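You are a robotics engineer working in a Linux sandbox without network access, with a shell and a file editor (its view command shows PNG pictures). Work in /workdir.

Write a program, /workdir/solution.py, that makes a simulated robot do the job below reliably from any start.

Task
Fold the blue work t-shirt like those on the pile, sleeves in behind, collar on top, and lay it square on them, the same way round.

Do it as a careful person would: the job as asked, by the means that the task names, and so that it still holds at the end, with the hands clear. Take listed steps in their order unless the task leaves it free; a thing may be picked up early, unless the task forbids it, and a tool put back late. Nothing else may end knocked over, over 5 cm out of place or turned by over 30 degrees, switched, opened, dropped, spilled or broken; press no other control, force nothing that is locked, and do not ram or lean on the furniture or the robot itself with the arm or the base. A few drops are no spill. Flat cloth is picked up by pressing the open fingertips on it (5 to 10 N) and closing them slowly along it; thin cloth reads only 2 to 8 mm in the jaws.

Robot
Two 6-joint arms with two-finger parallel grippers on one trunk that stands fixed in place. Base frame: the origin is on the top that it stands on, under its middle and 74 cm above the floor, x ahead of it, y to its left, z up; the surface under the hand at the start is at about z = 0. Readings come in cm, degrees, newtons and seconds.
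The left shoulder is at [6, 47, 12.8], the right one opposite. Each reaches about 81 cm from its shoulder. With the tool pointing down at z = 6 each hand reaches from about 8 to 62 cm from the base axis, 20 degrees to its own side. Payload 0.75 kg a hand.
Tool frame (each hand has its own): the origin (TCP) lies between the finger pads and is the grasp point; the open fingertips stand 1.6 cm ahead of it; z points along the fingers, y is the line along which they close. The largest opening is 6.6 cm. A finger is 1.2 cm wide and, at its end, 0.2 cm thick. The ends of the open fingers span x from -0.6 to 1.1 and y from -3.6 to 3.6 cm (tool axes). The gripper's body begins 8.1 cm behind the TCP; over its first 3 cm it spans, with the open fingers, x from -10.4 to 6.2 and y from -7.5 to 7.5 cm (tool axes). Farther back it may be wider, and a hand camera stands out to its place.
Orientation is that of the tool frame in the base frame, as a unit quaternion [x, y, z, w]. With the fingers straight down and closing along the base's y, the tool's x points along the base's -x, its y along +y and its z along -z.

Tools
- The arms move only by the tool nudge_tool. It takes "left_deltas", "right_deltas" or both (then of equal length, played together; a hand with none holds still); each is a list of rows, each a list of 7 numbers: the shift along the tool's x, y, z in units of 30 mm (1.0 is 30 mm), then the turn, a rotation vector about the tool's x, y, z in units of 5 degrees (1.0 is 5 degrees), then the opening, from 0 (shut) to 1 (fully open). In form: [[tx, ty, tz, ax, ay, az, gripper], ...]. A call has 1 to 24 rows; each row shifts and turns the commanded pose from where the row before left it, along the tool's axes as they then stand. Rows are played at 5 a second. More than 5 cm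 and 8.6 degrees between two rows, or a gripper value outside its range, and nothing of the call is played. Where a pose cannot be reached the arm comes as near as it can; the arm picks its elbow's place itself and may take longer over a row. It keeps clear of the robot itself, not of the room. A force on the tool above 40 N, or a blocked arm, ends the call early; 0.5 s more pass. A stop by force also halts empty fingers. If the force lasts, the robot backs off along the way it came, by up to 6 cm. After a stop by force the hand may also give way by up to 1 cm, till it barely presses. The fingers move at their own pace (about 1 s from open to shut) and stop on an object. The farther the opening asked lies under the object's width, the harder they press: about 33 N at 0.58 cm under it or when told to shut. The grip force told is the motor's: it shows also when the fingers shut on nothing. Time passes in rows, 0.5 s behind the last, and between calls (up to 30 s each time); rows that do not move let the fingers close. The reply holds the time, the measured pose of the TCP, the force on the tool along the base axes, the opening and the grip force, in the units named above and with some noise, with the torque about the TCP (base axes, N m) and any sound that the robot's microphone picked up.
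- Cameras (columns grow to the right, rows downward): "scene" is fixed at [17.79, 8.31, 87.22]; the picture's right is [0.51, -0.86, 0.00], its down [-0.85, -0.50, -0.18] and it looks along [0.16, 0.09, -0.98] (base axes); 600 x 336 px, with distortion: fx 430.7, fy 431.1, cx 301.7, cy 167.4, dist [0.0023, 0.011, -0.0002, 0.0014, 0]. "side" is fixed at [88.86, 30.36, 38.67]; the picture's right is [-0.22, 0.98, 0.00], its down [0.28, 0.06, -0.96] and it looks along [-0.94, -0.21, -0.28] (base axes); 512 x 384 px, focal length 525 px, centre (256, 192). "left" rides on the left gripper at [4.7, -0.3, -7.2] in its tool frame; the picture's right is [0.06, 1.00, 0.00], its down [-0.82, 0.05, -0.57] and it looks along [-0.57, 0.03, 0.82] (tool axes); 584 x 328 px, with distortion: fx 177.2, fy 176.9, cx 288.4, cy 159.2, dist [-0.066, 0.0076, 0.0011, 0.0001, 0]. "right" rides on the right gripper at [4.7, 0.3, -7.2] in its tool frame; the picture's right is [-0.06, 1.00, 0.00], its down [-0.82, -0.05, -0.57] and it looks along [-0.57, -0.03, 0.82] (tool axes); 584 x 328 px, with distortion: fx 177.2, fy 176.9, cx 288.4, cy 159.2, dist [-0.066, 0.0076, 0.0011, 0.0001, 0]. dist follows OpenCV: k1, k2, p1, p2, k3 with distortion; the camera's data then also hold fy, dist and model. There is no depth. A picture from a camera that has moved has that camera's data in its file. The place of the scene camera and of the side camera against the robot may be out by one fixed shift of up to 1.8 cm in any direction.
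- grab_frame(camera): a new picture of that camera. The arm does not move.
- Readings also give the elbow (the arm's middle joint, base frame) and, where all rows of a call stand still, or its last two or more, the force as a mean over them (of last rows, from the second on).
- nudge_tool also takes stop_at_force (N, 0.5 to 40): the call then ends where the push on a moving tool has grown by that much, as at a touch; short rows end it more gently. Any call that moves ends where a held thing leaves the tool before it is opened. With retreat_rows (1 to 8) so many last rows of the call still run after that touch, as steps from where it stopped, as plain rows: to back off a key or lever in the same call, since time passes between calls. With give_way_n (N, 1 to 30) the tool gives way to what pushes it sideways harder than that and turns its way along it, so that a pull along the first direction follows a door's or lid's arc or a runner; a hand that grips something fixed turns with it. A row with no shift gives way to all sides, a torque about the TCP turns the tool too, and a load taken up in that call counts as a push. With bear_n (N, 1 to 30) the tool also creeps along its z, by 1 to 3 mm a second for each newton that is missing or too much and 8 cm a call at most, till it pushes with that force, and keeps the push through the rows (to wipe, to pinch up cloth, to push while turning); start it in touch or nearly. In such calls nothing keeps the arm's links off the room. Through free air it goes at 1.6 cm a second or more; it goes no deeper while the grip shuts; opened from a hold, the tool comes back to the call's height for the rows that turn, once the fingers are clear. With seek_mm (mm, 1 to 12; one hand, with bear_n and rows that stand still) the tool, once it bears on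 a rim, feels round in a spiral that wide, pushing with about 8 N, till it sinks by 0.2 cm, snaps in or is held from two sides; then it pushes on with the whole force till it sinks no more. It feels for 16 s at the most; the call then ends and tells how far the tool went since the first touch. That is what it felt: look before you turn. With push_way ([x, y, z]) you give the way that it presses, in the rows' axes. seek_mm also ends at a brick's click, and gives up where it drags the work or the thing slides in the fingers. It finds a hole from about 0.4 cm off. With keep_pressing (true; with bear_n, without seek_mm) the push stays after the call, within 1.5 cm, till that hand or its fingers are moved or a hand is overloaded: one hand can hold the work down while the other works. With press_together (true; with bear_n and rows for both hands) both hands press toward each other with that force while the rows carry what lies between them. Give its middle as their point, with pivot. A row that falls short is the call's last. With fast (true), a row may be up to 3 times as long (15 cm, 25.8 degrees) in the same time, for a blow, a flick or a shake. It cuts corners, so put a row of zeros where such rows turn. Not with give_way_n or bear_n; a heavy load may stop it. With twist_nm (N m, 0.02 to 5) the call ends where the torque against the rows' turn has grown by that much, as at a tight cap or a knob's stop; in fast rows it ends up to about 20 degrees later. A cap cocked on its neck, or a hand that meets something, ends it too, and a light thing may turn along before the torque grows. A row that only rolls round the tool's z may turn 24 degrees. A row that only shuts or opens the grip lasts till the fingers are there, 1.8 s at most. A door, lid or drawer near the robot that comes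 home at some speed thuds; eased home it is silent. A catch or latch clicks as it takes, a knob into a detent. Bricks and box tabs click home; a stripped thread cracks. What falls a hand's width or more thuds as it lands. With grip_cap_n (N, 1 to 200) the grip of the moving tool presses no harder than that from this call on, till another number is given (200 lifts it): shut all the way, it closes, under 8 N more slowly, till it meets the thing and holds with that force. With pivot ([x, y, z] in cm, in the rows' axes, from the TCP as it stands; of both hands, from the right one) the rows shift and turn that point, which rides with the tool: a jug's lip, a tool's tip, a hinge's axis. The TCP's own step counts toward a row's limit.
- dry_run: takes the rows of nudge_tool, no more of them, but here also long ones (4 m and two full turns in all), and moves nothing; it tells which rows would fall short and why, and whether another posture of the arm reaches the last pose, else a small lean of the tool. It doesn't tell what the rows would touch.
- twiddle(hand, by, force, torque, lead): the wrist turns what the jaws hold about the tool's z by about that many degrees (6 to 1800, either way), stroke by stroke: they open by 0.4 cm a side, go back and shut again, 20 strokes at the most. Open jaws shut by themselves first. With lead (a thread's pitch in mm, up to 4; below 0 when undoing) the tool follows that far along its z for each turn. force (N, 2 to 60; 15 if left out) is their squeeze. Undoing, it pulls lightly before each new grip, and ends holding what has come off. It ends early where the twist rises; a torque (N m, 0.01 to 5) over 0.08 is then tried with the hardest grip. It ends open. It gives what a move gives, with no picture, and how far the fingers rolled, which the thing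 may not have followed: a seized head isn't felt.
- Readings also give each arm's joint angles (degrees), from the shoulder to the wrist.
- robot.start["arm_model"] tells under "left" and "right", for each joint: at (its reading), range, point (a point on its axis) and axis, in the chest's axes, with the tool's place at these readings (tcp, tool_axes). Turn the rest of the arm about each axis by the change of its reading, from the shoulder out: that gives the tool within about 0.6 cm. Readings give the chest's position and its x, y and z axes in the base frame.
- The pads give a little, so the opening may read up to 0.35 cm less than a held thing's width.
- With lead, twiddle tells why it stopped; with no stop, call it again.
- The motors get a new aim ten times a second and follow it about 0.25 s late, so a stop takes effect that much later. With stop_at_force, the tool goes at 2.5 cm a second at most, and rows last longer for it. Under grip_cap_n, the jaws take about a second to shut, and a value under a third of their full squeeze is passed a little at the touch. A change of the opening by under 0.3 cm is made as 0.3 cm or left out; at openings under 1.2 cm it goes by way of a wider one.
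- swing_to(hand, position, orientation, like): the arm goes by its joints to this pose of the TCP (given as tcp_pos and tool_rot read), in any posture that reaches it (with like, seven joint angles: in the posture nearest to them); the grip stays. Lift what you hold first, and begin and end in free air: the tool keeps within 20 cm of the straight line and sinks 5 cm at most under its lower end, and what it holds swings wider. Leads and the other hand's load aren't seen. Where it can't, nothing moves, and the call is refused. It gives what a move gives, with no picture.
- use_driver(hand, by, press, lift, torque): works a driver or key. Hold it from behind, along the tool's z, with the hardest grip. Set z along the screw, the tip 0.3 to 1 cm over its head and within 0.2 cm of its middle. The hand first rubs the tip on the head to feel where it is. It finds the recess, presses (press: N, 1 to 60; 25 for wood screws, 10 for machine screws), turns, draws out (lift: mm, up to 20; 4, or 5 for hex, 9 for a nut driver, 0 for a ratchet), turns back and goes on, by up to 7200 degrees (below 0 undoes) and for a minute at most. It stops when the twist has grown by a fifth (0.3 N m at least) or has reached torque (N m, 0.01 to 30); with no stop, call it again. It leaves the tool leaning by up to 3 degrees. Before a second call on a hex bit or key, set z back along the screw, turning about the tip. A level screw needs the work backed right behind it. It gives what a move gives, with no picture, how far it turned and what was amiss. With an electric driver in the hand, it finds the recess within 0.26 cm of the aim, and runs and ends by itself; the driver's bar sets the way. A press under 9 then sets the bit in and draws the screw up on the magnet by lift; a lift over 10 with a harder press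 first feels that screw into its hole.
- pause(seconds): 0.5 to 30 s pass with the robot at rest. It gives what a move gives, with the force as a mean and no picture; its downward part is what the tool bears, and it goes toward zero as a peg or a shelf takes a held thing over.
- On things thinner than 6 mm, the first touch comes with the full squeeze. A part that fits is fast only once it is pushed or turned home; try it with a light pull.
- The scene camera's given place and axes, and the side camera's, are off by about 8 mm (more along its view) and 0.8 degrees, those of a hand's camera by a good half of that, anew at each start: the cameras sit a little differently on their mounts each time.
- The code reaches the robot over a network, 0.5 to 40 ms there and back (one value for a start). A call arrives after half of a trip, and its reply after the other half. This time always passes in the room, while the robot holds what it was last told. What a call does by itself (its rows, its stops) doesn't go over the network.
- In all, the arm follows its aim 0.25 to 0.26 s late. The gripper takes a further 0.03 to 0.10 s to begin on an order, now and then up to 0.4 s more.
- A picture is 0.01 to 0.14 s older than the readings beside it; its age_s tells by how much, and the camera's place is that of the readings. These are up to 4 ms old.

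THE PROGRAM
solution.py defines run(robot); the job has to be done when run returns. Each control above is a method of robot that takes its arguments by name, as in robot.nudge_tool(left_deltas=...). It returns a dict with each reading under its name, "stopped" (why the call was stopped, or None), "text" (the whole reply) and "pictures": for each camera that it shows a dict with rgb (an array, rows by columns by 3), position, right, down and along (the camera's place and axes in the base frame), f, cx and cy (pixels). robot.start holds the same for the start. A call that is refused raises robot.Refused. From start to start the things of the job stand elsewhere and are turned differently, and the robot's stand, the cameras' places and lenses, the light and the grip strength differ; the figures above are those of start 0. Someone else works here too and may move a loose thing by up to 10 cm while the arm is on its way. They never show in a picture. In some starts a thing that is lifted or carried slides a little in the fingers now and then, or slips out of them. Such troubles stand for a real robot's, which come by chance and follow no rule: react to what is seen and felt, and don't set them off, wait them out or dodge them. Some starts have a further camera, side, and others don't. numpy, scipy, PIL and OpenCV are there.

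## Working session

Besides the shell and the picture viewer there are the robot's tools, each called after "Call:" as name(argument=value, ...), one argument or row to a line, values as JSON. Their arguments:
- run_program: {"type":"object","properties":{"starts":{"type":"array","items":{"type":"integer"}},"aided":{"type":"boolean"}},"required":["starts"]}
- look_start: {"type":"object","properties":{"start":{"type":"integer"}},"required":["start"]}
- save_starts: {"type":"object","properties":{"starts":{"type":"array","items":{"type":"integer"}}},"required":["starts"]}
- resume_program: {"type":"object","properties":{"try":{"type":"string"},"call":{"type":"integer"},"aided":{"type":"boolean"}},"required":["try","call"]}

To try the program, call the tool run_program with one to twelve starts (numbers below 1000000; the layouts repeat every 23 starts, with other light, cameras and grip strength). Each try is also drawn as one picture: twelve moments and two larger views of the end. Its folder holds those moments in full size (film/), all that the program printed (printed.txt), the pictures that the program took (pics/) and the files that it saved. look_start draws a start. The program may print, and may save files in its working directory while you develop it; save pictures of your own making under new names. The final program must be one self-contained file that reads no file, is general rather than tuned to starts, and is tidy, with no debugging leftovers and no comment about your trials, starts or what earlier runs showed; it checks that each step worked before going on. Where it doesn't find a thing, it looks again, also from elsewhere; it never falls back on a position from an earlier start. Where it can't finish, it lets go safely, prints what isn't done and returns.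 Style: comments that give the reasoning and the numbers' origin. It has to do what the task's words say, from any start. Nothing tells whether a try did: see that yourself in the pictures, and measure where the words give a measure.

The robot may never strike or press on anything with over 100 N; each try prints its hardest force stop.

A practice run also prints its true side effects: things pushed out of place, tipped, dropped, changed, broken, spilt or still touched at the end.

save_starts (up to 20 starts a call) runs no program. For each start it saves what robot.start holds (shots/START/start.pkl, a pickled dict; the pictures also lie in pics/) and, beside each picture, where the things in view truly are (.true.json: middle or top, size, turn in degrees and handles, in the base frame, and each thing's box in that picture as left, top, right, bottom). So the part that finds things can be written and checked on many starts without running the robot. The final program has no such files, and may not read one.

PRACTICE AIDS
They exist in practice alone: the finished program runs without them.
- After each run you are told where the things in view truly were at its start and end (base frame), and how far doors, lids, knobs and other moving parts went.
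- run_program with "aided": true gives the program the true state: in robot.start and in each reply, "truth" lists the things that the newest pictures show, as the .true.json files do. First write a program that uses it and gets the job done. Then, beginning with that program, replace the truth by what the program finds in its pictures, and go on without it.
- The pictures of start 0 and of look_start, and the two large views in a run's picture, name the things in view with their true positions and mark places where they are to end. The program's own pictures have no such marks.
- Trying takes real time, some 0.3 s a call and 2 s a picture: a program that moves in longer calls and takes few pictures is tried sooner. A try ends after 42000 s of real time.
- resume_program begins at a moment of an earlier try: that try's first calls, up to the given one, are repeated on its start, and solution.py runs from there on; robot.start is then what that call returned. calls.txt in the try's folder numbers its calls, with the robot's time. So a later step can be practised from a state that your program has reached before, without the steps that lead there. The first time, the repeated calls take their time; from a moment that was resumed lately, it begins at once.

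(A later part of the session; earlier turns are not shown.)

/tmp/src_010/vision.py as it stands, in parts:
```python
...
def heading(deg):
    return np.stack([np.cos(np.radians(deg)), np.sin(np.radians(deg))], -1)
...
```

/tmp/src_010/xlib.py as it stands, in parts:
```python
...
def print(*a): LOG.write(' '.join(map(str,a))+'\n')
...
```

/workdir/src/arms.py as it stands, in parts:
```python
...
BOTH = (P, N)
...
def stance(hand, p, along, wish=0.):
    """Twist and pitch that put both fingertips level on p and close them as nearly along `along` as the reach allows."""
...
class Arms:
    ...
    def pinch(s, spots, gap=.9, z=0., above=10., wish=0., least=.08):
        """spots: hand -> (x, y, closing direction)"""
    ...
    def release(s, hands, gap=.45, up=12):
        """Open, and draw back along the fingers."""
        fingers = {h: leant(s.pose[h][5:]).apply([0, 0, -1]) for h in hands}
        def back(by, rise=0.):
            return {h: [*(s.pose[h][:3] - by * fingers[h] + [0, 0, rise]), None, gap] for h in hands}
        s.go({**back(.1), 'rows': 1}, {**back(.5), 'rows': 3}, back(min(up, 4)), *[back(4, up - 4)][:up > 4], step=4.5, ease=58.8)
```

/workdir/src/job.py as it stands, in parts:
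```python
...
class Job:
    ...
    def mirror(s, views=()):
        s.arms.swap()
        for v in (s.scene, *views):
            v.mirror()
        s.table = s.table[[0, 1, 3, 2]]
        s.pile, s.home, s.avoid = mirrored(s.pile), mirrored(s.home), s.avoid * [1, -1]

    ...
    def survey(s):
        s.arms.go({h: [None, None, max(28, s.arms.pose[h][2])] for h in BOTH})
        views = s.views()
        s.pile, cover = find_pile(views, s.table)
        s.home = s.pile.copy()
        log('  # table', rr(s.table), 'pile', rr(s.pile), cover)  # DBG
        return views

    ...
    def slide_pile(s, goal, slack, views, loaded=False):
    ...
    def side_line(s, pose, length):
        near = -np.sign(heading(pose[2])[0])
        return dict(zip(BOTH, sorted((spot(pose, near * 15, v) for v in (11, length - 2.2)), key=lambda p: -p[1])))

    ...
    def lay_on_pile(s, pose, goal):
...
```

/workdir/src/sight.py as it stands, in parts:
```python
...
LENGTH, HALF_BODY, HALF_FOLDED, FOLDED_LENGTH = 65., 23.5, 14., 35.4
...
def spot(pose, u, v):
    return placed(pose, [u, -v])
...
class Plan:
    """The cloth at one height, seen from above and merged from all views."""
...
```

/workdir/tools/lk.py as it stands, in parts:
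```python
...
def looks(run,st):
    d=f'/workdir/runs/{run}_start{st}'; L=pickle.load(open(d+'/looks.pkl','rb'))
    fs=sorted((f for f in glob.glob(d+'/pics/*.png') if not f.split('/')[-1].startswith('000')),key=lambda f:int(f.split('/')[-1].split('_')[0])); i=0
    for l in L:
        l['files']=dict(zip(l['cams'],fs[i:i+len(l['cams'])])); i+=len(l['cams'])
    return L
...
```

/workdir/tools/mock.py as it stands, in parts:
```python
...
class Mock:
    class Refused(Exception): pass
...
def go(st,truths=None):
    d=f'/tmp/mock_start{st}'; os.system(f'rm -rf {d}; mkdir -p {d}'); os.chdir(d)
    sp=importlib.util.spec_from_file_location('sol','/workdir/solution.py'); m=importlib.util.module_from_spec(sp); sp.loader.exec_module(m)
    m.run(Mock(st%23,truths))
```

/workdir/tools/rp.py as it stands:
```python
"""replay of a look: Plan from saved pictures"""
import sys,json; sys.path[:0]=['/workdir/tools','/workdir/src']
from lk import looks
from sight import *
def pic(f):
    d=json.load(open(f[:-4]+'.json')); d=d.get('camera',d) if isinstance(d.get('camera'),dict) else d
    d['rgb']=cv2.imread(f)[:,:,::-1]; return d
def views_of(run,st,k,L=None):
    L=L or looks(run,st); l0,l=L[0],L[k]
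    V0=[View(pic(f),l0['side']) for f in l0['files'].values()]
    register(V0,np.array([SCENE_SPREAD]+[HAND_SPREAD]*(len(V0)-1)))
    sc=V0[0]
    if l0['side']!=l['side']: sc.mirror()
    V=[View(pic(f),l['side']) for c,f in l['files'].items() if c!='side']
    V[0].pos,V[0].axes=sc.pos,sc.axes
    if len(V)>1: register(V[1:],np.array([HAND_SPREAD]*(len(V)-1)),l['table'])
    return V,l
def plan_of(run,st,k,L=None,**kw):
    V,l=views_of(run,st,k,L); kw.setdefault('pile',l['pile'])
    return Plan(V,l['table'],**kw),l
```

```bash
cd /workdir; cat > src/xp.py <<'E'
from job import *
def run(robot):
    job = Job(robot); a = job.arms
    views = job.survey()
    if job.home[1] < 0: job.mirror(views)
    plan = Plan(views, job.table, pile=job.pile, hanging=True)
    c = GRID[plan.cloth]
    if c[:, 1].max() > -3 and job.home[1] > 45:
        p = c[c[:, 1].argmin()] + [0, 5]
        a.pinch({N: (*p, 90)}, above=16)
        a.go({N: [None, None, 20]}, {N: [34, -45, 20]}, {N: [34, -45, 10]}); a.release([N])
        views = job.views()
    up = ST % 2
    goal = np.array([37.5, 23 if up else 17, 0 if up else 180])
    try:
        views = job.slide_pile(goal, [3.5, 2.5, 10], views)
        pose = np.array([36., 1.5, 0]) if up else np.array([36., -43.6, 180])
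        way = {}
        for h, p in job.side_line(pose, 36.3).items():
            twist, pitch = stance(h, np.array([*p, 1]), pose[2], 8)
            way[h] = [*p, 14, twist, 0, *pitch * heading(twist)]
        a.go(way)
        job.lay_on_pile(pose, np.r_[spot(job.pile, 0, -FOLDED_LENGTH / 2), job.pile[2]])
    except Stopped as why:
        log('STOPPED', why)
        a.go({h: [None, None, 30, None, 1, 0, 0] for h in BOTH})
    views = job.views()
    job.slide_pile(job.home, [3, 3, 15], views, loaded=True)
E
cat > solution.py <<'E'
import sys; sys.path.insert(0,'/workdir/src')
from xp import *
E
cat > tools/m1.py <<'E'
import sys; sys.path[:0]=['/workdir/tools','/workdir/src']
from mock import *
class M(Mock):
    def grab_frame(s,camera):
        if camera=='side': raise s.Refused('no')
        return Mock.grab_frame(s,camera)
import mock; mock.Mock=M
d='/tmp/mock_start'+sys.argv[1]; os.system(f'rm -rf {d}; mkdir -p {d}'); os.chdir(d)
import importlib
from rp import pic,looks
J=importlib.import_module(sys.argv[2]); L=looks('013',sys.argv[1])
class M2(Mock):
    def grab_frame(s,camera):
        if camera=='side': raise s.Refused('no')
        return {'pictures':{camera:pic(L[0]['files'][camera])},'truth':s.truth}
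J.run(M2(int(sys.argv[1])))
E
python3 tools/m1.py 5 xp; grep -v truth /tmp/mock_start5/log.txt | cut -c1-170 | sed 's/ e\[[^]]*\] F\[[^]]*\]//g' | awk 'NR<14 || /above|reverse|down|clipped|STOP/ || / P.* N/' | head -50
```

```text
t=0.7 w=0 n=1 P[39.6, 46.9, 28.0, -0.0] t0 o6.6 N[27.0, -32.0, 36.1, 0.2] t0 o6.6
t=2.4 w=0 n=6 P[30.0, 50.0, 40.0, -90.0] t4 o6.6 N[30.0, -50.0, 40.0, 90.0] t4 o6.6
  # table [59.6, nan, 69.6, nan] pile [30.5, 19.8, 78.5] 1.0
  # shove [30.5, 19.8, 78.5] [2.0, 13.0, 18.0, 4.0] P goal [37.5, 23.0, 0.0]
t=4.7 w=2 n=9 P[47.0, 35.5, 2.3, -101.5] t0 o6.6
t=6.2 w=2 n=5 P[49.5, 20.9, 2.3, -124.8] t0 o6.6
t=8.5 w=2 n=9 P[30.0, 50.0, 40.0, -90.0] t4 o6.6
  # pile [30.5, 19.8, 78.5] wanted [30.1, 15.8, 55.2] 1.0
  # shove [30.5, 19.8, 78.5] [2.0, 13.0, 18.0, 4.0] P goal [37.5, 23.0, 0.0]
t=10.8 w=4 n=9 P[47.0, 35.5, 2.3, -101.5] t0 o6.6
t=12.3 w=4 n=5 P[49.5, 20.9, 2.3, -124.8] t0 o6.6
t=14.6 w=4 n=9 P[30.0, 50.0, 40.0, -90.0] t4 o6.6
  # pile [30.5, 19.8, 78.5] wanted [30.1, 15.8, 55.2] 1.0
t=53.3 w=15 n=8 P[21.0, -9.5, 14.0, -90.0] t17 o0.25 N[21.0, -32.6, 14.0, 90.0] t8 o0.25
   clipped N [45.2, 7.6, 56.9] [44.3, 6.4, 55.9]
   clipped N [45.2, 7.6, 56.9] [44.3, 6.4, 55.9]
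t=58.6 w=15 n=26 P[21.7, 12.4, 56.9, -11.5] t57 o0.25 N[44.3, 6.4, 55.9, 168.5] t109 o0.25
t=59.5 w=15 n=26 P[21.7, 12.4, 56.9, -11.5] t57 o0.25 N[44.3, 6.4, 55.9, 168.5] t109 o0.25
  # 9 above
   clipped N [49.4, 28.2, 36.9] [43.9, 18.6, 33.8]
   clipped N [49.4, 28.2, 36.9] [43.9, 18.6, 33.8]
t=62.0 w=15 n=10 P[25.9, 32.9, 36.9, -11.5] t8 o0.25 N[43.9, 18.6, 33.8, 168.5] t92 o0.25
  # 10 reverse
t=65.3 w=15 n=14 P[21.1, 9.0, 8.7, -11.5] t51 o0.25 N[44.5, 4.3, 8.7, 168.5] t51 o0.25
  # 11 down
t=67.2 w=15 n=7 P[20.0, 6.1, 19.2, -11.5] t39 o2.97 N[44.4, 1.2, 19.2, 168.5] t51 o2.97
t=68.9 w=15 n=6 P[30.0, 50.0, 40.0, -90.0] t4 o6.6 N[30.0, -50.0, 40.0, 90.0] t4 o6.6
```

Call:
run_program(
  starts=[5,8,15,12,18,19,14,1,10,7,0,21],
  aided=true,
)

```text
start 5: the program ran to its end; ended at 79 s after 57 calls; force stops 0; side effects: none; picture: runs/018_start5/film.png
truly, at the start (base frame, cm): blue work t-shirt middle [39.6, -20.9, 4.4], its own corners (two of the hem, then the upper outer ends) [[37.7, -27.6, 0.1], [46.3, -8.4, 0.8], [47.4, -18.6, 0.1], [44.8, -21.6, 0.1]], the middle of its top edge [49.1, -17.6, 0.1], 14% lying open; folded blue t-shirt middle [31.1, 20.2, 4.9], turned 78.0 degrees; folded blue t-shirt middle [30.0, 20.1, 2.9], turned 79.0 degrees; folded blue t-shirt middle [30.7, 20.3, 0.9], turned 76.0 degrees
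truly, at the end (base frame, cm): blue work t-shirt middle [39.6, -20.7, 4.1], its own corners (two of the hem, then the upper outer ends) [[37.7, -27.6, 0.1], [46.4, -8.5, 0.8], [47.4, -18.8, 0.1], [44.8, -21.6, 0.1]], the middle of its top edge [49.1, -17.7, 0.1], 14% lying open

start 8: the program ran to its end; ended at 82 s after 63 calls; force stops 1, the hardest at 40 N; side effects: none; picture: runs/018_start8/film.png
truly, at the start (base frame, cm): blue work t-shirt middle [28.5, -20.9, 4.4], its own corners (two of the hem, then the upper outer ends) [[26.8, -27.7, 0.1], [34.8, -8.3, 0.9], [36.2, -18.4, 0.1], [33.8, -21.5, 0.1]], the middle of its top edge [37.9, -17.4, 0.1], 14% lying open; folded blue t-shirt middle [28.7, 15.9, 4.9], turned 82.0 degrees; folded blue t-shirt middle [27.5, 16.1, 2.9], turned 83.0 degrees; folded blue t-shirt middle [28.2, 16.6, 0.9], turned 81.0 degrees
truly, at the end (base frame, cm): blue work t-shirt middle [21.8, -18.8, 4.0], its own corners (two of the hem, then the upper outer ends) [[26.1, -26.9, 0.1], [15.8, -5.5, 1.3], [22.8, -10.2, 0.1], [30.3, -18.6, 0.1]], the middle of its top edge [22.2, -7.2, 0.4], 15% lying open

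start 15: the program ran to its end; ended at 90 s after 69 calls; force stops 1, the hardest at 40 N; side effects: none; picture: runs/018_start15/film.png
truly, at the start (base frame, cm): blue work t-shirt middle [36.2, -24.2, 4.4], its own corners (two of the hem, then the upper outer ends) [[37.8, -31.0, 0.1], [36.1, -10.0, 0.8], [42.0, -18.5, 0.1], [41.2, -22.3, 0.1]], the middle of its top edge [43.0, -16.8, 0.1], 14% lying open; folded blue t-shirt middle [30.6, 16.7, 4.9], turned 99.0 degrees; folded blue t-shirt middle [29.7, 15.5, 2.9], turned 100.0 degrees; folded blue t-shirt middle [30.1, 15.9, 0.9], turned 97.0 degrees
truly, at the end (base frame, cm): blue work t-shirt middle [36.2, -24.2, 4.4], its own corners (two of the hem, then the upper outer ends) [[37.8, -31.0, 0.1], [36.1, -10.0, 0.8], [42.0, -18.5, 0.1], [41.2, -22.3, 0.1]], the middle of its top edge [43.0, -16.8, 0.1], 14% lying open

start 12: the program ran to its end; ended at 67 s after 51 calls; force stops 0; side effects: none; picture: runs/018_start12/film.png
truly, at the start (base frame, cm): blue work t-shirt middle [24.9, 26.9, 4.4], its own corners (two of the hem, then the upper outer ends) [[23.2, 33.7, 0.1], [25.1, 12.8, 0.8], [19.2, 21.1, 0.1], [20.0, 25.0, 0.1]], the middle of its top edge [18.2, 19.4, 0.1], 13% lying open; folded blue t-shirt middle [27.1, -13.5, 4.9], turned -92.0 degrees; folded blue t-shirt middle [28.4, -13.0, 2.9], turned -91.0 degrees; folded blue t-shirt middle [27.8, -13.9, 0.9], turned -94.0 degrees
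truly, at the end (base frame, cm): blue work t-shirt middle [24.9, 26.9, 4.4], its own corners (two of the hem, then the upper outer ends) [[23.2, 33.7, 0.1], [25.1, 12.8, 0.8], [19.2, 21.1, 0.1], [20.0, 25.0, 0.1]], the middle of its top edge [18.2, 19.4, 0.1], 13% lying open

start 18: the program ran to its end; ended at 84 s after 63 calls; force stops 1, the hardest at 48 N; side effects: none; picture: runs/018_start18/film.png
truly, at the start (base frame, cm): blue work t-shirt middle [23.9, 25.2, 4.4], its own corners (two of the hem, then the upper outer ends) [[23.3, 32.1, 0.1], [22.2, 11.2, 0.8], [17.5, 20.3, 0.1], [18.8, 24.0, 0.1]], the middle of its top edge [16.2, 18.7, 0.1], 14% lying open; folded blue t-shirt middle [24.9, -21.7, 4.9], turned -94.0 degrees; folded blue t-shirt middle [26.2, -21.5, 2.9], turned -93.0 degrees; folded blue t-shirt middle [25.6, -22.4, 0.9], turned -95.0 degrees
truly, at the end (base frame, cm): blue work t-shirt middle [24.0, 24.9, 4.1], its own corners (two of the hem, then the upper outer ends) [[23.3, 32.1, 0.1], [22.0, 11.2, 0.8], [17.4, 20.5, 0.1], [18.8, 24.0, 0.1]], the middle of its top edge [16.2, 18.8, 0.1], 13% lying open; folded blue t-shirt middle [27.0, -22.3, 4.9], turned -95.0 degrees

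start 19: the program ran to its end; ended at 76 s after 57 calls; force stops 0; side effects: none; picture: runs/018_start19/film.png
truly, at the start (base frame, cm): blue work t-shirt middle [23.8, 19.5, 4.4], its own corners (two of the hem, then the upper outer ends) [[27.2, 25.6, 0.1], [14.3, 9.0, 0.8], [15.7, 19.2, 0.1], [18.9, 21.5, 0.1]], the middle of its top edge [13.8, 18.6, 0.1], 14% lying open; folded blue t-shirt middle [27.6, -17.6, 4.9], turned -92.0 degrees; folded blue t-shirt middle [28.9, -17.0, 2.9], turned -91.0 degrees; folded blue t-shirt middle [28.3, -18.0, 0.9], turned -93.0 degrees
truly, at the end (base frame, cm): blue work t-shirt middle [17.3, 17.9, 3.9], its own corners (two of the hem, then the upper outer ends) [[26.0, 21.7, 0.1], [5.0, 16.1, 0.8], [13.1, 22.7, 0.1], [16.8, 22.2, 0.1]], the middle of its top edge [11.1, 24.0, 0.1], 14% lying open

start 14: the program ran to its end; ended at 67 s after 51 calls; force stops 0; side effects: none; picture: runs/018_start14/film.png
truly, at the start (base frame, cm): blue work t-shirt middle [22.0, 23.3, 4.4], its own corners (two of the hem, then the upper outer ends) [[22.9, 30.2, 0.1], [17.1, 10.1, 0.8], [14.6, 20.0, 0.1], [16.7, 23.3, 0.1]], the middle of its top edge [13.0, 18.7, 0.1], 14% lying open; folded blue t-shirt middle [28.6, -18.3, 4.9], turned -93.0 degrees; folded blue t-shirt middle [29.8, -18.0, 2.9], turned -92.0 degrees; folded blue t-shirt middle [29.2, -18.9, 0.9], turned -95.0 degrees
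truly, at the end (base frame, cm): blue work t-shirt middle [36.7, 11.2, 3.1], its own corners (two of the hem, then the upper outer ends) [[29.4, 22.6, 0.2], [46.3, -5.3, 1.1], [36.8, 1.0, 0.1], [22.6, 16.1, 0.1]], the middle of its top edge [33.4, 1.1, 0.2], 21% lying open

start 1: the program ran to its end; ended at 125 s after 93 calls; force stops 6, the hardest at 50 N; side effects: none; picture: runs/018_start1/film.png
truly, at the start (base frame, cm): blue work t-shirt middle [34.8, -17.4, 4.4], its own corners (two of the hem, then the upper outer ends) [[36.8, -24.1, 0.1], [34.0, -3.2, 0.8], [40.3, -11.4, 0.1], [39.7, -15.3, 0.1]], the middle of its top edge [41.3, -9.6, 0.1], 14% lying open; folded blue t-shirt middle [33.1, 23.7, 4.9], turned 82.0 degrees; folded blue t-shirt middle [31.9, 23.9, 2.9], turned 84.0 degrees; folded blue t-shirt middle [32.6, 24.4, 0.9], turned 81.0 degrees
truly, at the end (base frame, cm): blue work t-shirt middle [30.0, -3.0, 3.2], its own corners (two of the hem, then the upper outer ends) [[29.7, -15.5, 0.2], [30.8, 10.5, 1.0], [35.5, 6.0, 0.1], [36.1, -6.0, 0.1]], the middle of its top edge [37.7, 5.7, 0.2], 16% lying open

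start 10: the program crashed; ended at 96 s after 63 calls; force stops 8, the hardest at 52 N; side effects: tee pile was pushed out of place; picture: runs/018_start10/film.png
truly, at the start (base frame, cm): blue work t-shirt middle [39.1, -16.7, 4.4], its own corners (two of the hem, then the upper outer ends) [[37.4, -23.5, 0.1], [45.5, -4.1, 0.9], [46.9, -14.3, 0.1], [44.3, -17.3, 0.1]], the middle of its top edge [48.6, -13.3, 0.1], 14% lying open; folded blue t-shirt middle [35.8, 28.4, 4.9], turned 88.0 degrees; folded blue t-shirt middle [34.5, 27.9, 2.9], turned 89.0 degrees; folded blue t-shirt middle [35.2, 28.8, 0.9], turned 86.0 degrees
truly, at the end (base frame, cm): blue work t-shirt middle [39.1, -16.7, 4.4], its own corners (two of the hem, then the upper outer ends) [[37.4, -23.5, 0.1], [45.5, -4.1, 0.9], [46.9, -14.3, 0.1], [44.3, -17.3, 0.1]], the middle of its top edge [48.6, -13.3, 0.1], 14% lying open; folded blue t-shirt middle [49.5, 27.7, 4.9], turned 127.0 degrees; folded blue t-shirt middle [49.5, 27.8, 2.9], turned 125.0 degrees; folded blue t-shirt middle [49.5, 28.7, 0.9], turned 123.0 degrees
Traceback (most recent call last):
  File "/workdir/src/xp.py", line 23, in run
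    job.lay_on_pile(pose, np.r_[spot(job.pile, 0, -FOLDED_LENGTH / 2), job.pile[2]])
    ~~~~~~~~~~~~~~~^^^^^^^^^^^^^^^^^^^^^^^^^^^^^^^^^^^^^^^^^^^^^^^^^^^^^^^^^^^^^^^^^
  File "/workdir/src/job.py", line 388, in lay_on_pile
    a.go(over(2, 22, 10), over(-3, 11, 35), over(-8.5, 5, 50), over(-12.4, 2.8, 50), {'rows': 1}, step=3.5, ease=58.5)
    ~~~~^^^^^^^^^^^^^^^^^^^^^^^^^^^^^^^^^^^^^^^^^^^^^^^^^^^^^^^^^^^^^^^^^^^^^^^^^^^^^^^^^^^^^^^^^^^^^^^^^^^^^^^^^^^^^^
  File "/workdir/src/arms.py", line 137, in go
    raise Stopped(s.last['stopped'] or 'a row fell short')
arms.Stopped: a row fell short

During handling of the above exception, another exception occurred:

Traceback (most recent call last):
  File "/workdir/src/xp.py", line 26, in run
    a.go({h: [None, None, 30, None, 1, 0, 0] for h in BOTH})
    ~~~~^^^^^^^^^^^^^^^^^^^^^^^^^^^^^^^^^^^^^^^^^^^^^^^^^^^^
  File "/workdir/src/arms.py", line 137, in go
    raise Stopped(s.last['stopped'] or 'a row fell short')
arms.Stopped: stopped in row 3 (right hand): the force on the tool passed its limit at 43 N (the readings are from after the stop); the commanded pose is now the measured one

start 7: the program ran to its end; ended at 71 s after 51 calls; force stops 0; side effects: none; picture: runs/018_start7/film.png
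truly, at the start (base frame, cm): blue work t-shirt middle [35.7, -14.6, 4.4], its own corners (two of the hem, then the upper outer ends) [[37.1, -21.4, 0.1], [35.9, -0.4, 0.8], [41.6, -9.0, 0.1], [40.7, -12.8, 0.1]], the middle of its top edge [42.7, -7.3, 0.1], 14% lying open; folded blue t-shirt middle [35.5, 34.5, 4.9], turned 102.0 degrees; folded blue t-shirt middle [34.7, 33.7, 2.9], turned 103.0 degrees; folded blue t-shirt middle [35.1, 34.1, 0.9], turned 100.0 degrees
truly, at the end (base frame, cm): blue work t-shirt middle [35.7, -14.5, 4.4], its own corners (two of the hem, then the upper outer ends) [[37.1, -21.4, 0.1], [38.9, -1.3, 0.4], [41.7, -9.1, 0.1], [40.7, -12.8, 0.1]], the middle of its top edge [42.7, -7.3, 0.1], 13% lying open; folded blue t-shirt middle [36.2, 34.0, 4.9], turned 80.0 degrees; folded blue t-shirt middle [35.4, 34.2, 2.9], turned 83.0 degrees; folded blue t-shirt middle [36.0, 34.6, 0.9], turned 82.0 degrees

start 0: the program ran to its end; ended at 129 s after 89 calls; force stops 1, the hardest at 50 N; side effects: none; picture: runs/018_start0/film.png
truly, at the start (base frame, cm): blue work t-shirt middle [41.1, 7.0, 4.4], its own corners (two of the hem, then the upper outer ends) [[38.7, 0.5, 0.1], [48.7, 18.9, 0.8], [49.0, 8.7, 0.1], [46.2, 5.9, 0.1]], the middle of its top edge [50.9, 9.6, 0.1], 14% lying open; folded blue t-shirt middle [36.8, 60.7, 4.9], turned 93.0 degrees; folded blue t-shirt middle [35.8, 59.5, 2.9], turned 94.0 degrees; folded blue t-shirt middle [36.2, 60.4, 0.9], turned 92.0 degrees
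truly, at the end (base frame, cm): blue work t-shirt middle [36.8, -42.2, 4.3], its own corners (two of the hem, then the upper outer ends) [[35.4, -46.1, 0.1], [43.7, -26.9, 1.2], [45.8, -37.2, 0.9], [41.2, -47.8, 0.1]], the middle of its top edge [47.9, -40.8, 0.2], 15% lying open; folded blue t-shirt middle [37.3, 60.2, 4.9], turned 98.0 degrees; folded blue t-shirt middle [36.1, 58.9, 2.9], turned 97.0 degrees; folded blue t-shirt middle [36.2, 59.3, 0.9], turned 95.0 degrees

start 21: the program ran to its end; ended at 123 s after 83 calls; force stops 0; side effects: none; picture: runs/018_start21/film.png
truly, at the start (base frame, cm): blue work t-shirt middle [29.8, 10.6, 4.4], its own corners (two of the hem, then the upper outer ends) [[27.1, 4.2, 0.1], [37.9, 22.2, 0.9], [37.8, 11.9, 0.1], [34.9, 9.3, 0.1]], the middle of its top edge [39.6, 12.7, 0.1], 14% lying open; folded blue t-shirt middle [35.9, 62.8, 4.9], turned 97.0 degrees
truly, at the end (base frame, cm): blue work t-shirt middle [36.8, -41.9, 4.5], its own corners (two of the hem, then the upper outer ends) [[31.4, -39.2, 0.2], [41.0, -25.3, 1.2], [44.8, -34.6, 0.2], [39.1, -49.4, 0.1]], the middle of its top edge [48.0, -40.5, 0.2], 14% lying open; folded blue t-shirt middle [36.4, 64.1, 4.9], turned 97.0 degrees; folded blue t-shirt middle [36.1, 63.3, 2.9], turned 98.0 degrees; folded blue t-shirt middle [36.4, 63.7, 0.9], turned 97.0 degrees
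```

```bash
cd /workdir; for s in 5 8 12 1 10 0; do echo "== $s"; grep -E "shove|# pile|STOP|>>" runs/018_start$s/log.txt | sed 's/  # //' | cut -c1-210 | awk '{printf "%s%s", $0, (/^shove/? "  -> ":"\n")}' | head -24; done
```

```text
== 5
shove [30.5, 19.7, 78.4] [2.0, 13.0, 18.0, 4.0] P goal [37.5, 23.0, 0.0]  -> pile [29.3, 16.2, 52.4] wanted [30.1, 15.8, 55.2] 1.0
shove [29.3, 16.2, 52.4] [0.0, 13.0, 9.0, 14.0] P goal [37.5, 23.0, 0.0]  -> pile [42.5, 22.0, -13.7] wanted [41.1, 21.7, -20.8] 1.0
shove [42.5, 22.0, -13.7] [2.0, -5.0, -9.0, 6.0] P goal [37.5, 23.0, 0.0]  -> pile [35.8, 23.6, -1.1] wanted [36.7, 23.6, 1.2] 1.0
shove [35.8, 23.6, -1.1] [0.0, -13.0, 18.0, 10.0] P goal [30.5, 19.7, 78.4]  -> pile [44.6, 26.6, 26.7] wanted [44.3, 28.6, 26.6] 0.96
shove [44.6, 26.6, 26.7] [2.0, -2.0, -18.0, 18.0] P goal [30.5, 19.7, 78.4]  -> pile [31.2, 16.2, 63.6] wanted [29.1, 18.2, 66.0] 1.0
shove [31.2, 16.2, 63.6] [0.0, -13.0, 18.0, 4.0] N goal [30.5, 19.7, 78.4]  -> pile [31.7, 18.7, 74.3] wanted [31.4, 20.2, 74.7] 1.0
== 8
shove [28.2, 15.7, 83.1] [0.0, -13.0, -18.0, 12.0] P goal [37.5, 17.0, 180.0]  -> pile [24.9, 27.5, 147.9] wanted [26.2, 26.8, 152.9] 1.0
shove [24.9, 27.5, 147.9] [1.0, -2.0, 18.0, 10.0] P goal [37.5, 17.0, 180.0]  -> pile [20.2, 18.4, 133.9] wanted [21.4, 18.1, 134.8] 1.0
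shove [20.2, 18.4, 133.9] [2.0, -13.0, 18.0, 18.0] P goal [37.5, 17.0, 180.0]  -> pile [38.5, 16.1, 178.6] wanted [37.6, 17.4, 183.7] 1.0
shove [38.5, 16.1, 178.6] [1.0, 9.0, 0.0, 8.0] P goal [28.2, 15.7, 83.1]  -> pile [37.0, 7.9, 157.3] wanted [36.6, 8.4, 153.6] 1.0
shove [37.0, 7.9, 157.3] [0.0, 13.0, 18.0, 12.0] N goal [28.2, 15.7, 83.1]  ->     >> ['stopped in row 12 (right hand): the force on the tool passed its limit at 40 N (the readings are from after the stop); the commanded pose is now the measured one']
STOPPED push stopped in row 12 (right hand): the force on the tool passed its limit at 40 N (the readings are from after the stop); the commanded pose is now the measured one
pile [31.9, 12.3, 126.0] wanted [31.5, 10.2, 122.4] 1.0
shove [31.9, 12.3, 126.0] [0.0, 13.0, 0.0, 8.0] N goal [28.2, 15.7, 83.1]  -> pile [29.5, 20.4, 92.0] wanted [29.5, 19.8, 89.9] 1.0
shove [29.5, 20.4, 92.0] [2.0, 9.0, -9.0, 4.0] P goal [28.2, 15.7, 83.1]  -> pile [29.6, 16.5, 82.1] wanted [28.7, 16.5, 82.7] 1.0
== 12
shove [26.7, 13.1, -87.8] [1.0, 9.0, 9.0, 18.0] P goal [37.5, 17.0, 180.0]  -> pile [40.4, 5.2, -156.3] wanted [41.8, 5.8, -161.4] 1.0
shove [40.4, 5.2, -156.3] [3.0, 2.0, 9.0, 12.0] N goal [37.5, 17.0, 180.0]  -> pile [36.3, 17.7, -175.8] wanted [35.7, 16.2, -175.7] 1.0
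shove [36.3, 17.7, -175.8] [0.0, -13.0, 9.0, 14.0] P goal [26.7, 13.1, -87.8]  -> pile [24.9, 9.1, -126.3] wanted [25.8, 9.2, -124.2] 1.0
shove [24.9, 9.1, -126.3] [2.0, -5.0, 0.0, 12.0] N goal [26.7, 13.1, -87.8]  -> pile [29.5, 19.2, -103.2] wanted [30.1, 19.9, -105.5] 0.99
shove [29.5, 19.2, -103.2] [0.0, -2.0, -18.0, 6.0] P goal [26.7, 13.1, -87.8]  -> pile [28.7, 13.7, -93.9] wanted [27.0, 13.7, -90.1] 0.97
== 1
shove [32.6, 23.6, 82.6] [2.0, -5.0, 18.0, 12.0] P goal [37.5, 23.0, 0.0]  -> pile [34.1, 12.1, 83.3] wanted [35.0, 11.8, 84.1] 1.0
shove [34.1, 12.1, 83.3] [0.0, 13.0, 9.0, 16.0] P goal [37.5, 23.0, 0.0]  -> pile [45.0, 24.5, 5.9] wanted [43.5, 23.4, -0.4] 1.0
shove [45.0, 24.5, 5.9] [2.0, 0.0, 9.0, 8.0] P goal [37.5, 23.0, 0.0]  ->     >> ['stopped in row 3 (left hand): the force on the tool passed its limit at 45 N (the readings are from after the stop); the commanded pose is now the measured one']
STOPPED push stopped in row 3 (left hand): the force on the tool passed its limit at 45 N (the readings are from after the stop); the commanded pose is now the measured one
pile [44.6, 24.6, 5.1] wanted [41.1, 23.6, 2.8] 1.0
shove [44.6, 24.6, 5.1] [2.0, 0.0, 9.0, 8.0] P goal [37.5, 23.0, 0.0]  ->     >> ['stopped in row 3 (left hand): the force on the tool passed its limit at 43 N (the readings are from after the stop); the commanded pose is now the measured one']
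STOPPED push stopped in row 3 (left hand): the force on the tool passed its limit at 43 N (the readings are from after the stop); the commanded pose is now the measured one
pile [44.6, 24.6, 5.1] wanted [40.7, 23.7, 2.0] 1.0
shove [44.6, 24.6, 5.1] [2.0, 0.0, 9.0, 8.0] P goal [37.5, 23.0, 0.0]  ->     >> ['stopped in row 3 (left hand): the force on the tool passed its limit at 42 N (the readings are from after the stop); the commanded pose is now the measured one']
STOPPED push stopped in row 3 (left hand): the force on the tool passed its limit at 42 N (the readings are from after the stop); the commanded pose is now the measured one
pile [44.6, 24.6, 5.1] wanted [40.7, 23.7, 2.0] 1.0
shove [44.6, 24.6, 5.1] [2.0, 0.0, 9.0, 8.0] P goal [37.5, 23.0, 0.0]  ->     >> ['stopped in row 3 (left hand): the force on the tool passed its limit at 50 N (the readings are from after the stop); the commanded pose is now the measured one']
STOPPED push stopped in row 3 (left hand): the force on the tool passed its limit at 50 N (the readings are from after the stop); the commanded pose is now the measured one
pile [44.5, 24.6, 5.1] wanted [40.7, 23.7, 2.1] 1.0
shove [44.5, 24.6, 5.1] [2.0, 0.0, 9.0, 8.0] P goal [37.5, 23.0, 0.0]  ->     >> ['stopped in row 3 (left hand): the force on the tool passed its limit at 49 N (the readings are from after the stop); the commanded pose is now the measured one']
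STOPPED push stopped in row 3 (left hand): the force on the tool passed its limit at 49 N (the readings are from after the stop); the commanded pose is now the measured one
pile [44.5, 24.6, 5.0] wanted [40.6, 23.7, 2.0] 1.0
shove [44.5, 24.6, 5.0] [2.0, 0.0, 9.0, 8.0] P goal [37.5, 23.0, 0.0]  ->     >> ['stopped in row 3 (left hand): the force on the tool passed its limit at 47 N (the readings are from after the stop); the commanded pose is now the measured one']
STOPPED push stopped in row 3 (left hand): the force on the tool passed its limit at 47 N (the readings are from after the stop); the commanded pose is now the measured one
pile [44.5, 24.6, 5.1] wanted [40.6, 23.7, 1.9] 1.0
shove [44.5, 24.6, 5.1] [3.0, -2.0, -18.0, 4.0] P goal [32.6, 23.6, 82.6]  -> pile [43.9, 19.1, 11.7] wanted [44.0, 20.7, 15.2] 0.92
shove [43.9, 19.1, 11.7] [2.0, -13.0, -18.0, 18.0] P goal [32.6, 23.6, 82.6]  -> pile [35.2, 3.5, 98.1] wanted [33.0, 7.9, 116.4] 1.0
shove [35.2, 3.5, 98.1] [0.0, 13.0, 9.0, 4.0] N goal [32.6, 23.6, 82.6]  -> pile [35.7, 9.3, 80.9] wanted [34.7, 7.4, 77.1] 1.0
shove [35.7, 9.3, 80.9] [0.0, -5.0, 18.0, 14.0] N goal [32.6, 23.6, 82.6]  -> pile [35.2, 21.6, 76.7] wanted [33.3, 23.1, 82.7] 0.99
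== 10
shove [35.0, 28.5, 87.4] [3.0, -2.0, -18.0, 14.0] P goal [37.5, 17.0, 180.0]  -> pile [49.5, 28.4, 123.6] wanted [48.7, 27.8, 122.5] 0.81
shove [49.5, 28.4, 123.6] [1.0, -5.0, -18.0, 16.0] P goal [37.5, 17.0, 180.0]  ->     >> ['stopped in row 3 (left hand): the force on the tool passed its limit at 51 N (the readings are from after the stop); the commanded pose is now the measured one']
STOPPED push stopped in row 3 (left hand): the force on the tool passed its limit at 51 N (the readings are from after the stop); the commanded pose is now the measured one
pile [49.2, 28.0, 125.4] wanted [42.6, 24.5, 152.6] 0.82
shove [49.2, 28.0, 125.4] [1.0, -5.0, -18.0, 16.0] P goal [37.5, 17.0, 180.0]  ->     >> ['stopped in row 3 (left hand): the force on the tool passed its limit at 50 N (the readings are from after the stop); the commanded pose is now the measured one']
STOPPED push stopped in row 3 (left hand): the force on the tool passed its limit at 50 N (the readings are from after the stop); the commanded pose is now the measured one
pile [49.2, 28.0, 125.5] wanted [42.5, 23.8, 154.4] 0.82
shove [49.2, 28.0, 125.5] [1.0, -5.0, -18.0, 16.0] P goal [37.5, 17.0, 180.0]  ->     >> ['stopped in row 3 (left hand): the force on the tool passed its limit at 51 N (the readings are from after the stop); the commanded pose is now the measured one']
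STOPPED push stopped in row 3 (left hand): the force on the tool passed its limit at 51 N (the readings are from after the stop); the commanded pose is now the measured one
pile [49.1, 27.9, 125.3] wanted [42.5, 23.8, 154.5] 0.82
shove [49.1, 27.9, 125.3] [1.0, -5.0, -18.0, 16.0] P goal [37.5, 17.0, 180.0]  ->     >> ['stopped in row 3 (left hand): the force on the tool passed its limit at 51 N (the readings are from after the stop); the commanded pose is now the measured one']
STOPPED push stopped in row 3 (left hand): the force on the tool passed its limit at 51 N (the readings are from after the stop); the commanded pose is now the measured one
pile [49.1, 27.9, 125.4] wanted [42.4, 23.8, 154.3] 0.82
shove [49.1, 27.9, 125.4] [1.0, -5.0, -18.0, 16.0] P goal [37.5, 17.0, 180.0]  ->     >> ['stopped in row 3 (left hand): the force on the tool passed its limit at 52 N (the readings are from after the stop); the commanded pose is now the measured one']
STOPPED push stopped in row 3 (left hand): the force on the tool passed its limit at 52 N (the readings are from after the stop); the commanded pose is now the measured one
pile [49.2, 27.9, 125.5] wanted [42.4, 23.7, 154.4] 0.82
shove [49.2, 27.9, 125.5] [1.0, -5.0, -18.0, 16.0] P goal [37.5, 17.0, 180.0]  ->     >> ['stopped in row 3 (left hand): the force on the tool passed its limit at 51 N (the readings are from after the stop); the commanded pose is now the measured one']
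STOPPED push stopped in row 3 (left hand): the force on the tool passed its limit at 51 N (the readings are from after the stop); the commanded pose is now the measured one
pile [49.1, 27.9, 125.4] wanted [42.4, 23.8, 154.5] 0.82
shove [49.1, 27.9, 125.4] [1.0, -5.0, -18.0, 16.0] P goal [37.5, 17.0, 180.0]  ->     >> ['stopped in row 3 (left hand): the force on the tool passed its limit at 50 N (the readings are from after the stop); the commanded pose is now the measured one']
STOPPED push stopped in row 3 (left hand): the force on the tool passed its limit at 50 N (the readings are from after the stop); the commanded pose is now the measured one
pile [49.2, 28.0, 125.8] wanted [42.4, 23.8, 154.4] 0.82
    >> ['left hand out of reach, approached as far as the arm can: row 11 (row 11: joint 6 at its end (1 is at the shoulder); short by 2.3 cm and 4.0 degrees)']
STOPPED a row fell short
== 0
    >> ['stopped in row 14 (right hand): the held thing left the tool; the commanded pose is now the measured one']
shove [36.3, 60.2, 94.5] [2.0, -9.0, 18.0, 22.0] P goal [37.5, 17.0, 180.0]  -> pile [50.5, 46.3, 136.8] wanted [49.8, 43.2, 126.4] 0.72
shove [50.5, 46.3, 136.8] [1.0, -5.0, 9.0, 26.0] P goal [37.5, 17.0, 180.0]  -> pile [41.7, 21.5, 160.6] wanted [39.6, 22.8, 155.4] 1.0
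shove [41.7, 21.5, 160.6] [0.0, -13.0, -18.0, 2.0] P goal [37.5, 17.0, 180.0]  ->     >> ['stopped in row 3 (left hand): the force on the tool passed its limit at 50 N (the readings are from after the stop); the commanded pose is now the measured one']
STOPPED push stopped in row 3 (left hand): the force on the tool passed its limit at 50 N (the readings are from after the stop); the commanded pose is now the measured one
pile [40.7, 20.5, 164.2] wanted [40.9, 22.0, 166.4] 0.99
shove [40.7, 20.5, 164.2] [1.0, -5.0, -18.0, 4.0] P goal [37.5, 17.0, 180.0]  -> pile [40.3, 16.7, -179.7] wanted [38.9, 16.9, 178.7] 0.99
shove [40.3, 16.7, -179.7] [3.0, 2.0, 0.0, 8.0] N goal [36.3, 60.2, 94.5]  -> pile [40.2, 26.0, 173.7] wanted [40.7, 24.7, -185.2] 0.9
shove [40.2, 26.0, 173.7] [3.0, 2.0, 18.0, 22.0] P goal [36.3, 60.2, 94.5]  -> pile [47.2, 45.5, 122.0] wanted [46.0, 46.4, 118.5] 0.79
shove [47.2, 45.5, 122.0] [0.0, 0.0, 18.0, 18.0] P goal [36.3, 60.2, 94.5]  -> pile [39.3, 58.5, 103.4] wanted [36.7, 59.9, 94.5] 0.64
shove [39.3, 58.5, 103.4] [2.0, 5.0, -18.0, 10.0] P goal [36.3, 60.2, 94.5]  -> pile [40.1, 48.3, 106.6] wanted [38.4, 48.5, 102.1] 0.92
shove [40.1, 48.3, 106.6] [0.0, 2.0, 0.0, 12.0] P goal [36.3, 60.2, 94.5]  -> pile [37.4, 58.2, 105.9] wanted [37.5, 60.0, 98.3] 0.73
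shove [37.4, 58.2, 105.9] [0.0, 13.0, 9.0, 2.0] P goal [36.3, 60.2, 94.5]  -> pile [37.2, 58.7, 103.2] wanted [36.7, 60.1, 95.5] 0.7
```

```bash
cd /workdir; for s in 5 8; do echo "== $s"; grep -E "^t=" runs/018_start$s/log.txt | grep -E " P.* N" | cut -c1-200 | sed -n '3,10p'; done; grep -h ">>" runs/018_start{15,18,19,14,7,21}/log.txt | cut -c1-150
python3 - <<'E'
import re,glob,numpy as np
R=[]
for f in glob.glob('/workdir/runs/018_start*/log.txt'):
    prev=None
    for l in open(f):
        m=re.findall(r'([PN])\[([^]]*)\] t(\d+) e\[([^]]*)\] F\[([^]]*)\]',l)
        if len(m)==1:
            h,p,t,e,F=m[0]; p,e,F=(np.array(eval(x)) for x in (p,e,F))
            if abs(p[2]-2.3)<.01:
                R.append((np.hypot(p[0]-6,p[1]-(47 if h=='P' else -47)),prev==2.3,e[2],F[2],p[0],int(t),np.hypot(*F[:2])))
            prev=p[2]
R=np.array(R)
for end in (0,1):
  for lo in range(10,75,10):
    k=(R[:,0]>=lo)&(R[:,0]<lo+10)&(R[:,1]==end)
    if k.any(): print('end' if end else 'start',lo,k.sum(),'ez',np.round(np.percentile(R[k,2],[0,50,100]),1),'Fz',np.round(np.percentile(R[k,3],[0,50,100])),'Fxy',np.round(np.percentile(R[k,6],[50,100])))
print(np.round(R[(R[:,4]>60)],1))
E
python3 tools/lk.py 018 above,reverse,down side,scene 6 300 0,0,1,1 5 8
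```

```text
== 5
t=35.4 w=58 n=8 P[21.0, -9.5, 14.0, -90.0] t17 e[-0.3, 0.5, -1.0] F[-6.0, 18.0, -3.0] o0.0 N[21.0, -32.6, 14.0, 90.0] t8 e[0.1, -0.1, 0.4] F[1.0, -0.0, 5.0] o0.0
t=40.8 w=62 n=25 P[27.0, 30.8, 56.9, -91.1] t47 e[-0.2, -0.4, -0.1] F[1.0, 1.0, -3.0] o0.0 N[26.5, 6.9, 56.9, 88.9] t86 e[-0.1, 0.3, -0.4] F[-6.0, -15.0, -13.0] o0.0
t=41.5 w=62 n=25 P[27.0, 30.8, 56.9, -91.1] t47 e[-0.2, -0.4, -0.1] F[1.0, 0.0, -4.0] o0.0 N[26.5, 6.9, 56.9, 88.9] t86 e[-0.1, 0.3, -0.4] F[-6.0, -14.0, -13.0] o0.0
t=44.2 w=65 n=10 P[47.9, 30.4, 36.9, -91.1] t16 e[-0.4, -0.3, 0.1] F[-11.0, 2.0, -9.0] o0.0 N[47.5, 6.5, 36.9, 88.9] t66 e[0.1, 0.0, -0.7] F[-14.0, -18.0, -10.0] o0.0
t=47.6 w=69 n=14 P[23.6, 30.9, 8.7, -91.1] t51 e[0.1, -0.0, 0.3] F[3.0, -1.0, 2.0] o0.0 N[23.1, 7.0, 8.7, 88.9] t51 e[0.1, 0.2, 0.2] F[1.0, 1.0, 4.0] o0.0
t=49.6 w=71 n=7 P[20.5, 31.5, 19.2, -91.1] t51 e[0.1, 0.2, -0.4] F[-0.0, -0.0, -5.0] o3.0 N[20.0, 6.6, 19.2, 88.9] t51 e[0.1, 0.1, -2.0] F[1.0, 1.0, -6.0] o3.0
t=51.4 w=73 n=5 P[30.0, 50.0, 40.0, -90.0] t4 e[-0.3, -0.2, -0.1] F[-5.0, -1.0, -8.0] o6.58 N[30.0, -50.0, 40.0, 90.0] t4 e[-0.4, -0.0, -0.3] F[-5.0, -1.0, -10.0] o6.58
== 8
t=34.2 w=59 n=8 P[21.0, -9.5, 14.0, -90.0] t17 e[0.5, 0.9, -1.2] F[-5.0, 16.0, -3.0] o0.0 N[21.0, -32.6, 14.0, 90.0] t8 e[0.1, -0.2, 0.2] F[0.0, -0.0, 5.0] o0.0
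t=39.6 w=62 n=26 P[29.9, 33.1, 56.9, -91.4] t48 e[0.1, -0.2, 0.4] F[-2.0, 2.0, -13.0] o0.0 N[29.4, 9.2, 56.9, 88.6] t93 e[-0.4, 0.7, -1.1] F[-7.0, -16.0, -12.0] o0.0
t=40.5 w=63 n=26 P[29.9, 33.1, 56.9, -91.4] t48 e[0.0, -0.1, 0.4] F[-3.0, 2.0, -16.0] o0.0 N[29.4, 9.2, 56.9, 88.6] t93 e[-0.4, 0.7, -1.1] F[-7.0, -14.0, -12.0] o0.0
t=43.1 w=67 n=10 P[50.9, 32.6, 36.9, -91.4] t21 e[-0.0, -0.0, 0.1] F[-16.0, 4.0, -12.0] o0.0 N[50.4, 8.8, 36.9, 88.6] t76 e[0.1, 0.2, -0.7] F[-16.0, -18.0, -10.0] o0.0
t=46.5 w=70 n=14 P[26.5, 33.2, 8.7, -91.4] t51 e[0.5, 0.0, -0.0] F[4.0, -7.0, -1.0] o0.0 N[26.0, 9.3, 8.7, 88.6] t51 e[0.1, 0.0, -0.4] F[0.0, 1.0, 4.0] o0.0
t=48.5 w=73 n=7 P[23.5, 33.8, 19.2, -91.4] t51 e[0.2, -0.0, -0.5] F[2.0, -1.0, -5.0] o2.99 N[22.9, 8.9, 19.2, 88.6] t51 e[0.1, 0.2, -2.4] F[1.0, 2.0, -6.0] o2.99
t=50.3 w=74 n=5 P[30.0, 50.0, 40.0, -90.0] t4 e[-0.4, -0.3, -0.5] F[-6.0, -2.0, -8.0] o6.58 N[30.0, -50.0, 40.0, 90.0] t4 e[0.4, -0.8, -0.3] F[-7.0, -1.0, -9.0] o6.58
    >> ['stopped in row 5 (left hand): the force on the tool passed its limit at 40 N (the readings are from after the stop); the commanded pose is no
    >> ['stopped in row 24 (right hand): the force on the tool passed its limit at 48 N (the readings are from after the stop); the commanded pose is 
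start 20 14 ez [0.  0.2 0.5] Fz [4. 5. 6.] Fxy [2. 2.]
start 30 21 ez [-0.1  0.3  1. ] Fz [ 4.  5. 18.] Fxy [2. 3.]
start 40 11 ez [0.  0.4 0.6] Fz [4. 5. 8.] Fxy [2. 3.]
start 50 32 ez [-0.5  0.3  0.7] Fz [ 0.  4. 11.] Fxy [ 3. 24.]
start 60 10 ez [-0.5  0.1  0.7] Fz [-2.  2.  5.] Fxy [17. 26.]
end 10 2 ez [-0.2 -0.1  0. ] Fz [-5. -4. -2.] Fxy [11. 11.]
end 20 18 ez [-1.3 -0.2  0.1] Fz [-4. -0.  2.] Fxy [12. 19.]
end 30 22 ez [-0.6 -0.2  0.2] Fz [-6. -0.  7.] Fxy [12. 16.]
end 40 21 ez [-1.  -0.1  1.1] Fz [-4.  1. 20.] Fxy [14. 21.]
end 50 21 ez [-1.1 -0.3  0.1] Fz [-7.  1.  8.] Fxy [22. 25.]
end 60 5 ez [-0.6 -0.1  0.2] Fz [0. 2. 6.] Fxy [21. 25.]
[[60.3  0.   0.1 -2.  61.   6.  25.1]
 [59.8  0.  -0.5  5.  62.6  4.  14.6]
 [60.9  0.  -0.5  0.  63.7  7.  24.4]
 [59.8  0.   0.2  3.  65.8  5.   5. ]
 [59.   0.   0.1  0.  65.   2.  20. ]
 [58.9  0.   0.4  5.  64.9  2.   1. ]
 [58.9  0.   0.4  4.  64.9  2.   0. ]
 [58.9  0.  -0.1  1.  64.9  2.  22. ]
 [58.9  0.   0.3  5.  64.9  2.   2.2]
 [58.9  0.   0.4  4.  64.9  2.   2.2]
 [61.   0.  -0.   0.  61.8  8.  16.6]
 [55.3  0.   0.3  4.  60.4 15.   4.1]
 [61.1  0.   0.1  4.  63.6  9.   6.3]
 [60.9  0.   0.7  3.  63.2  7.   1.4]
 [60.8  0.   0.1  1.  63.2  8.  16.8]
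 [60.8  0.   0.3  3.  63.2  7.   5.1]
 [60.8  0.   0.6  1.  63.2  7.  16.8]
 [60.9  0.   0.4  4.  63.2  7.   1.4]]
12
```

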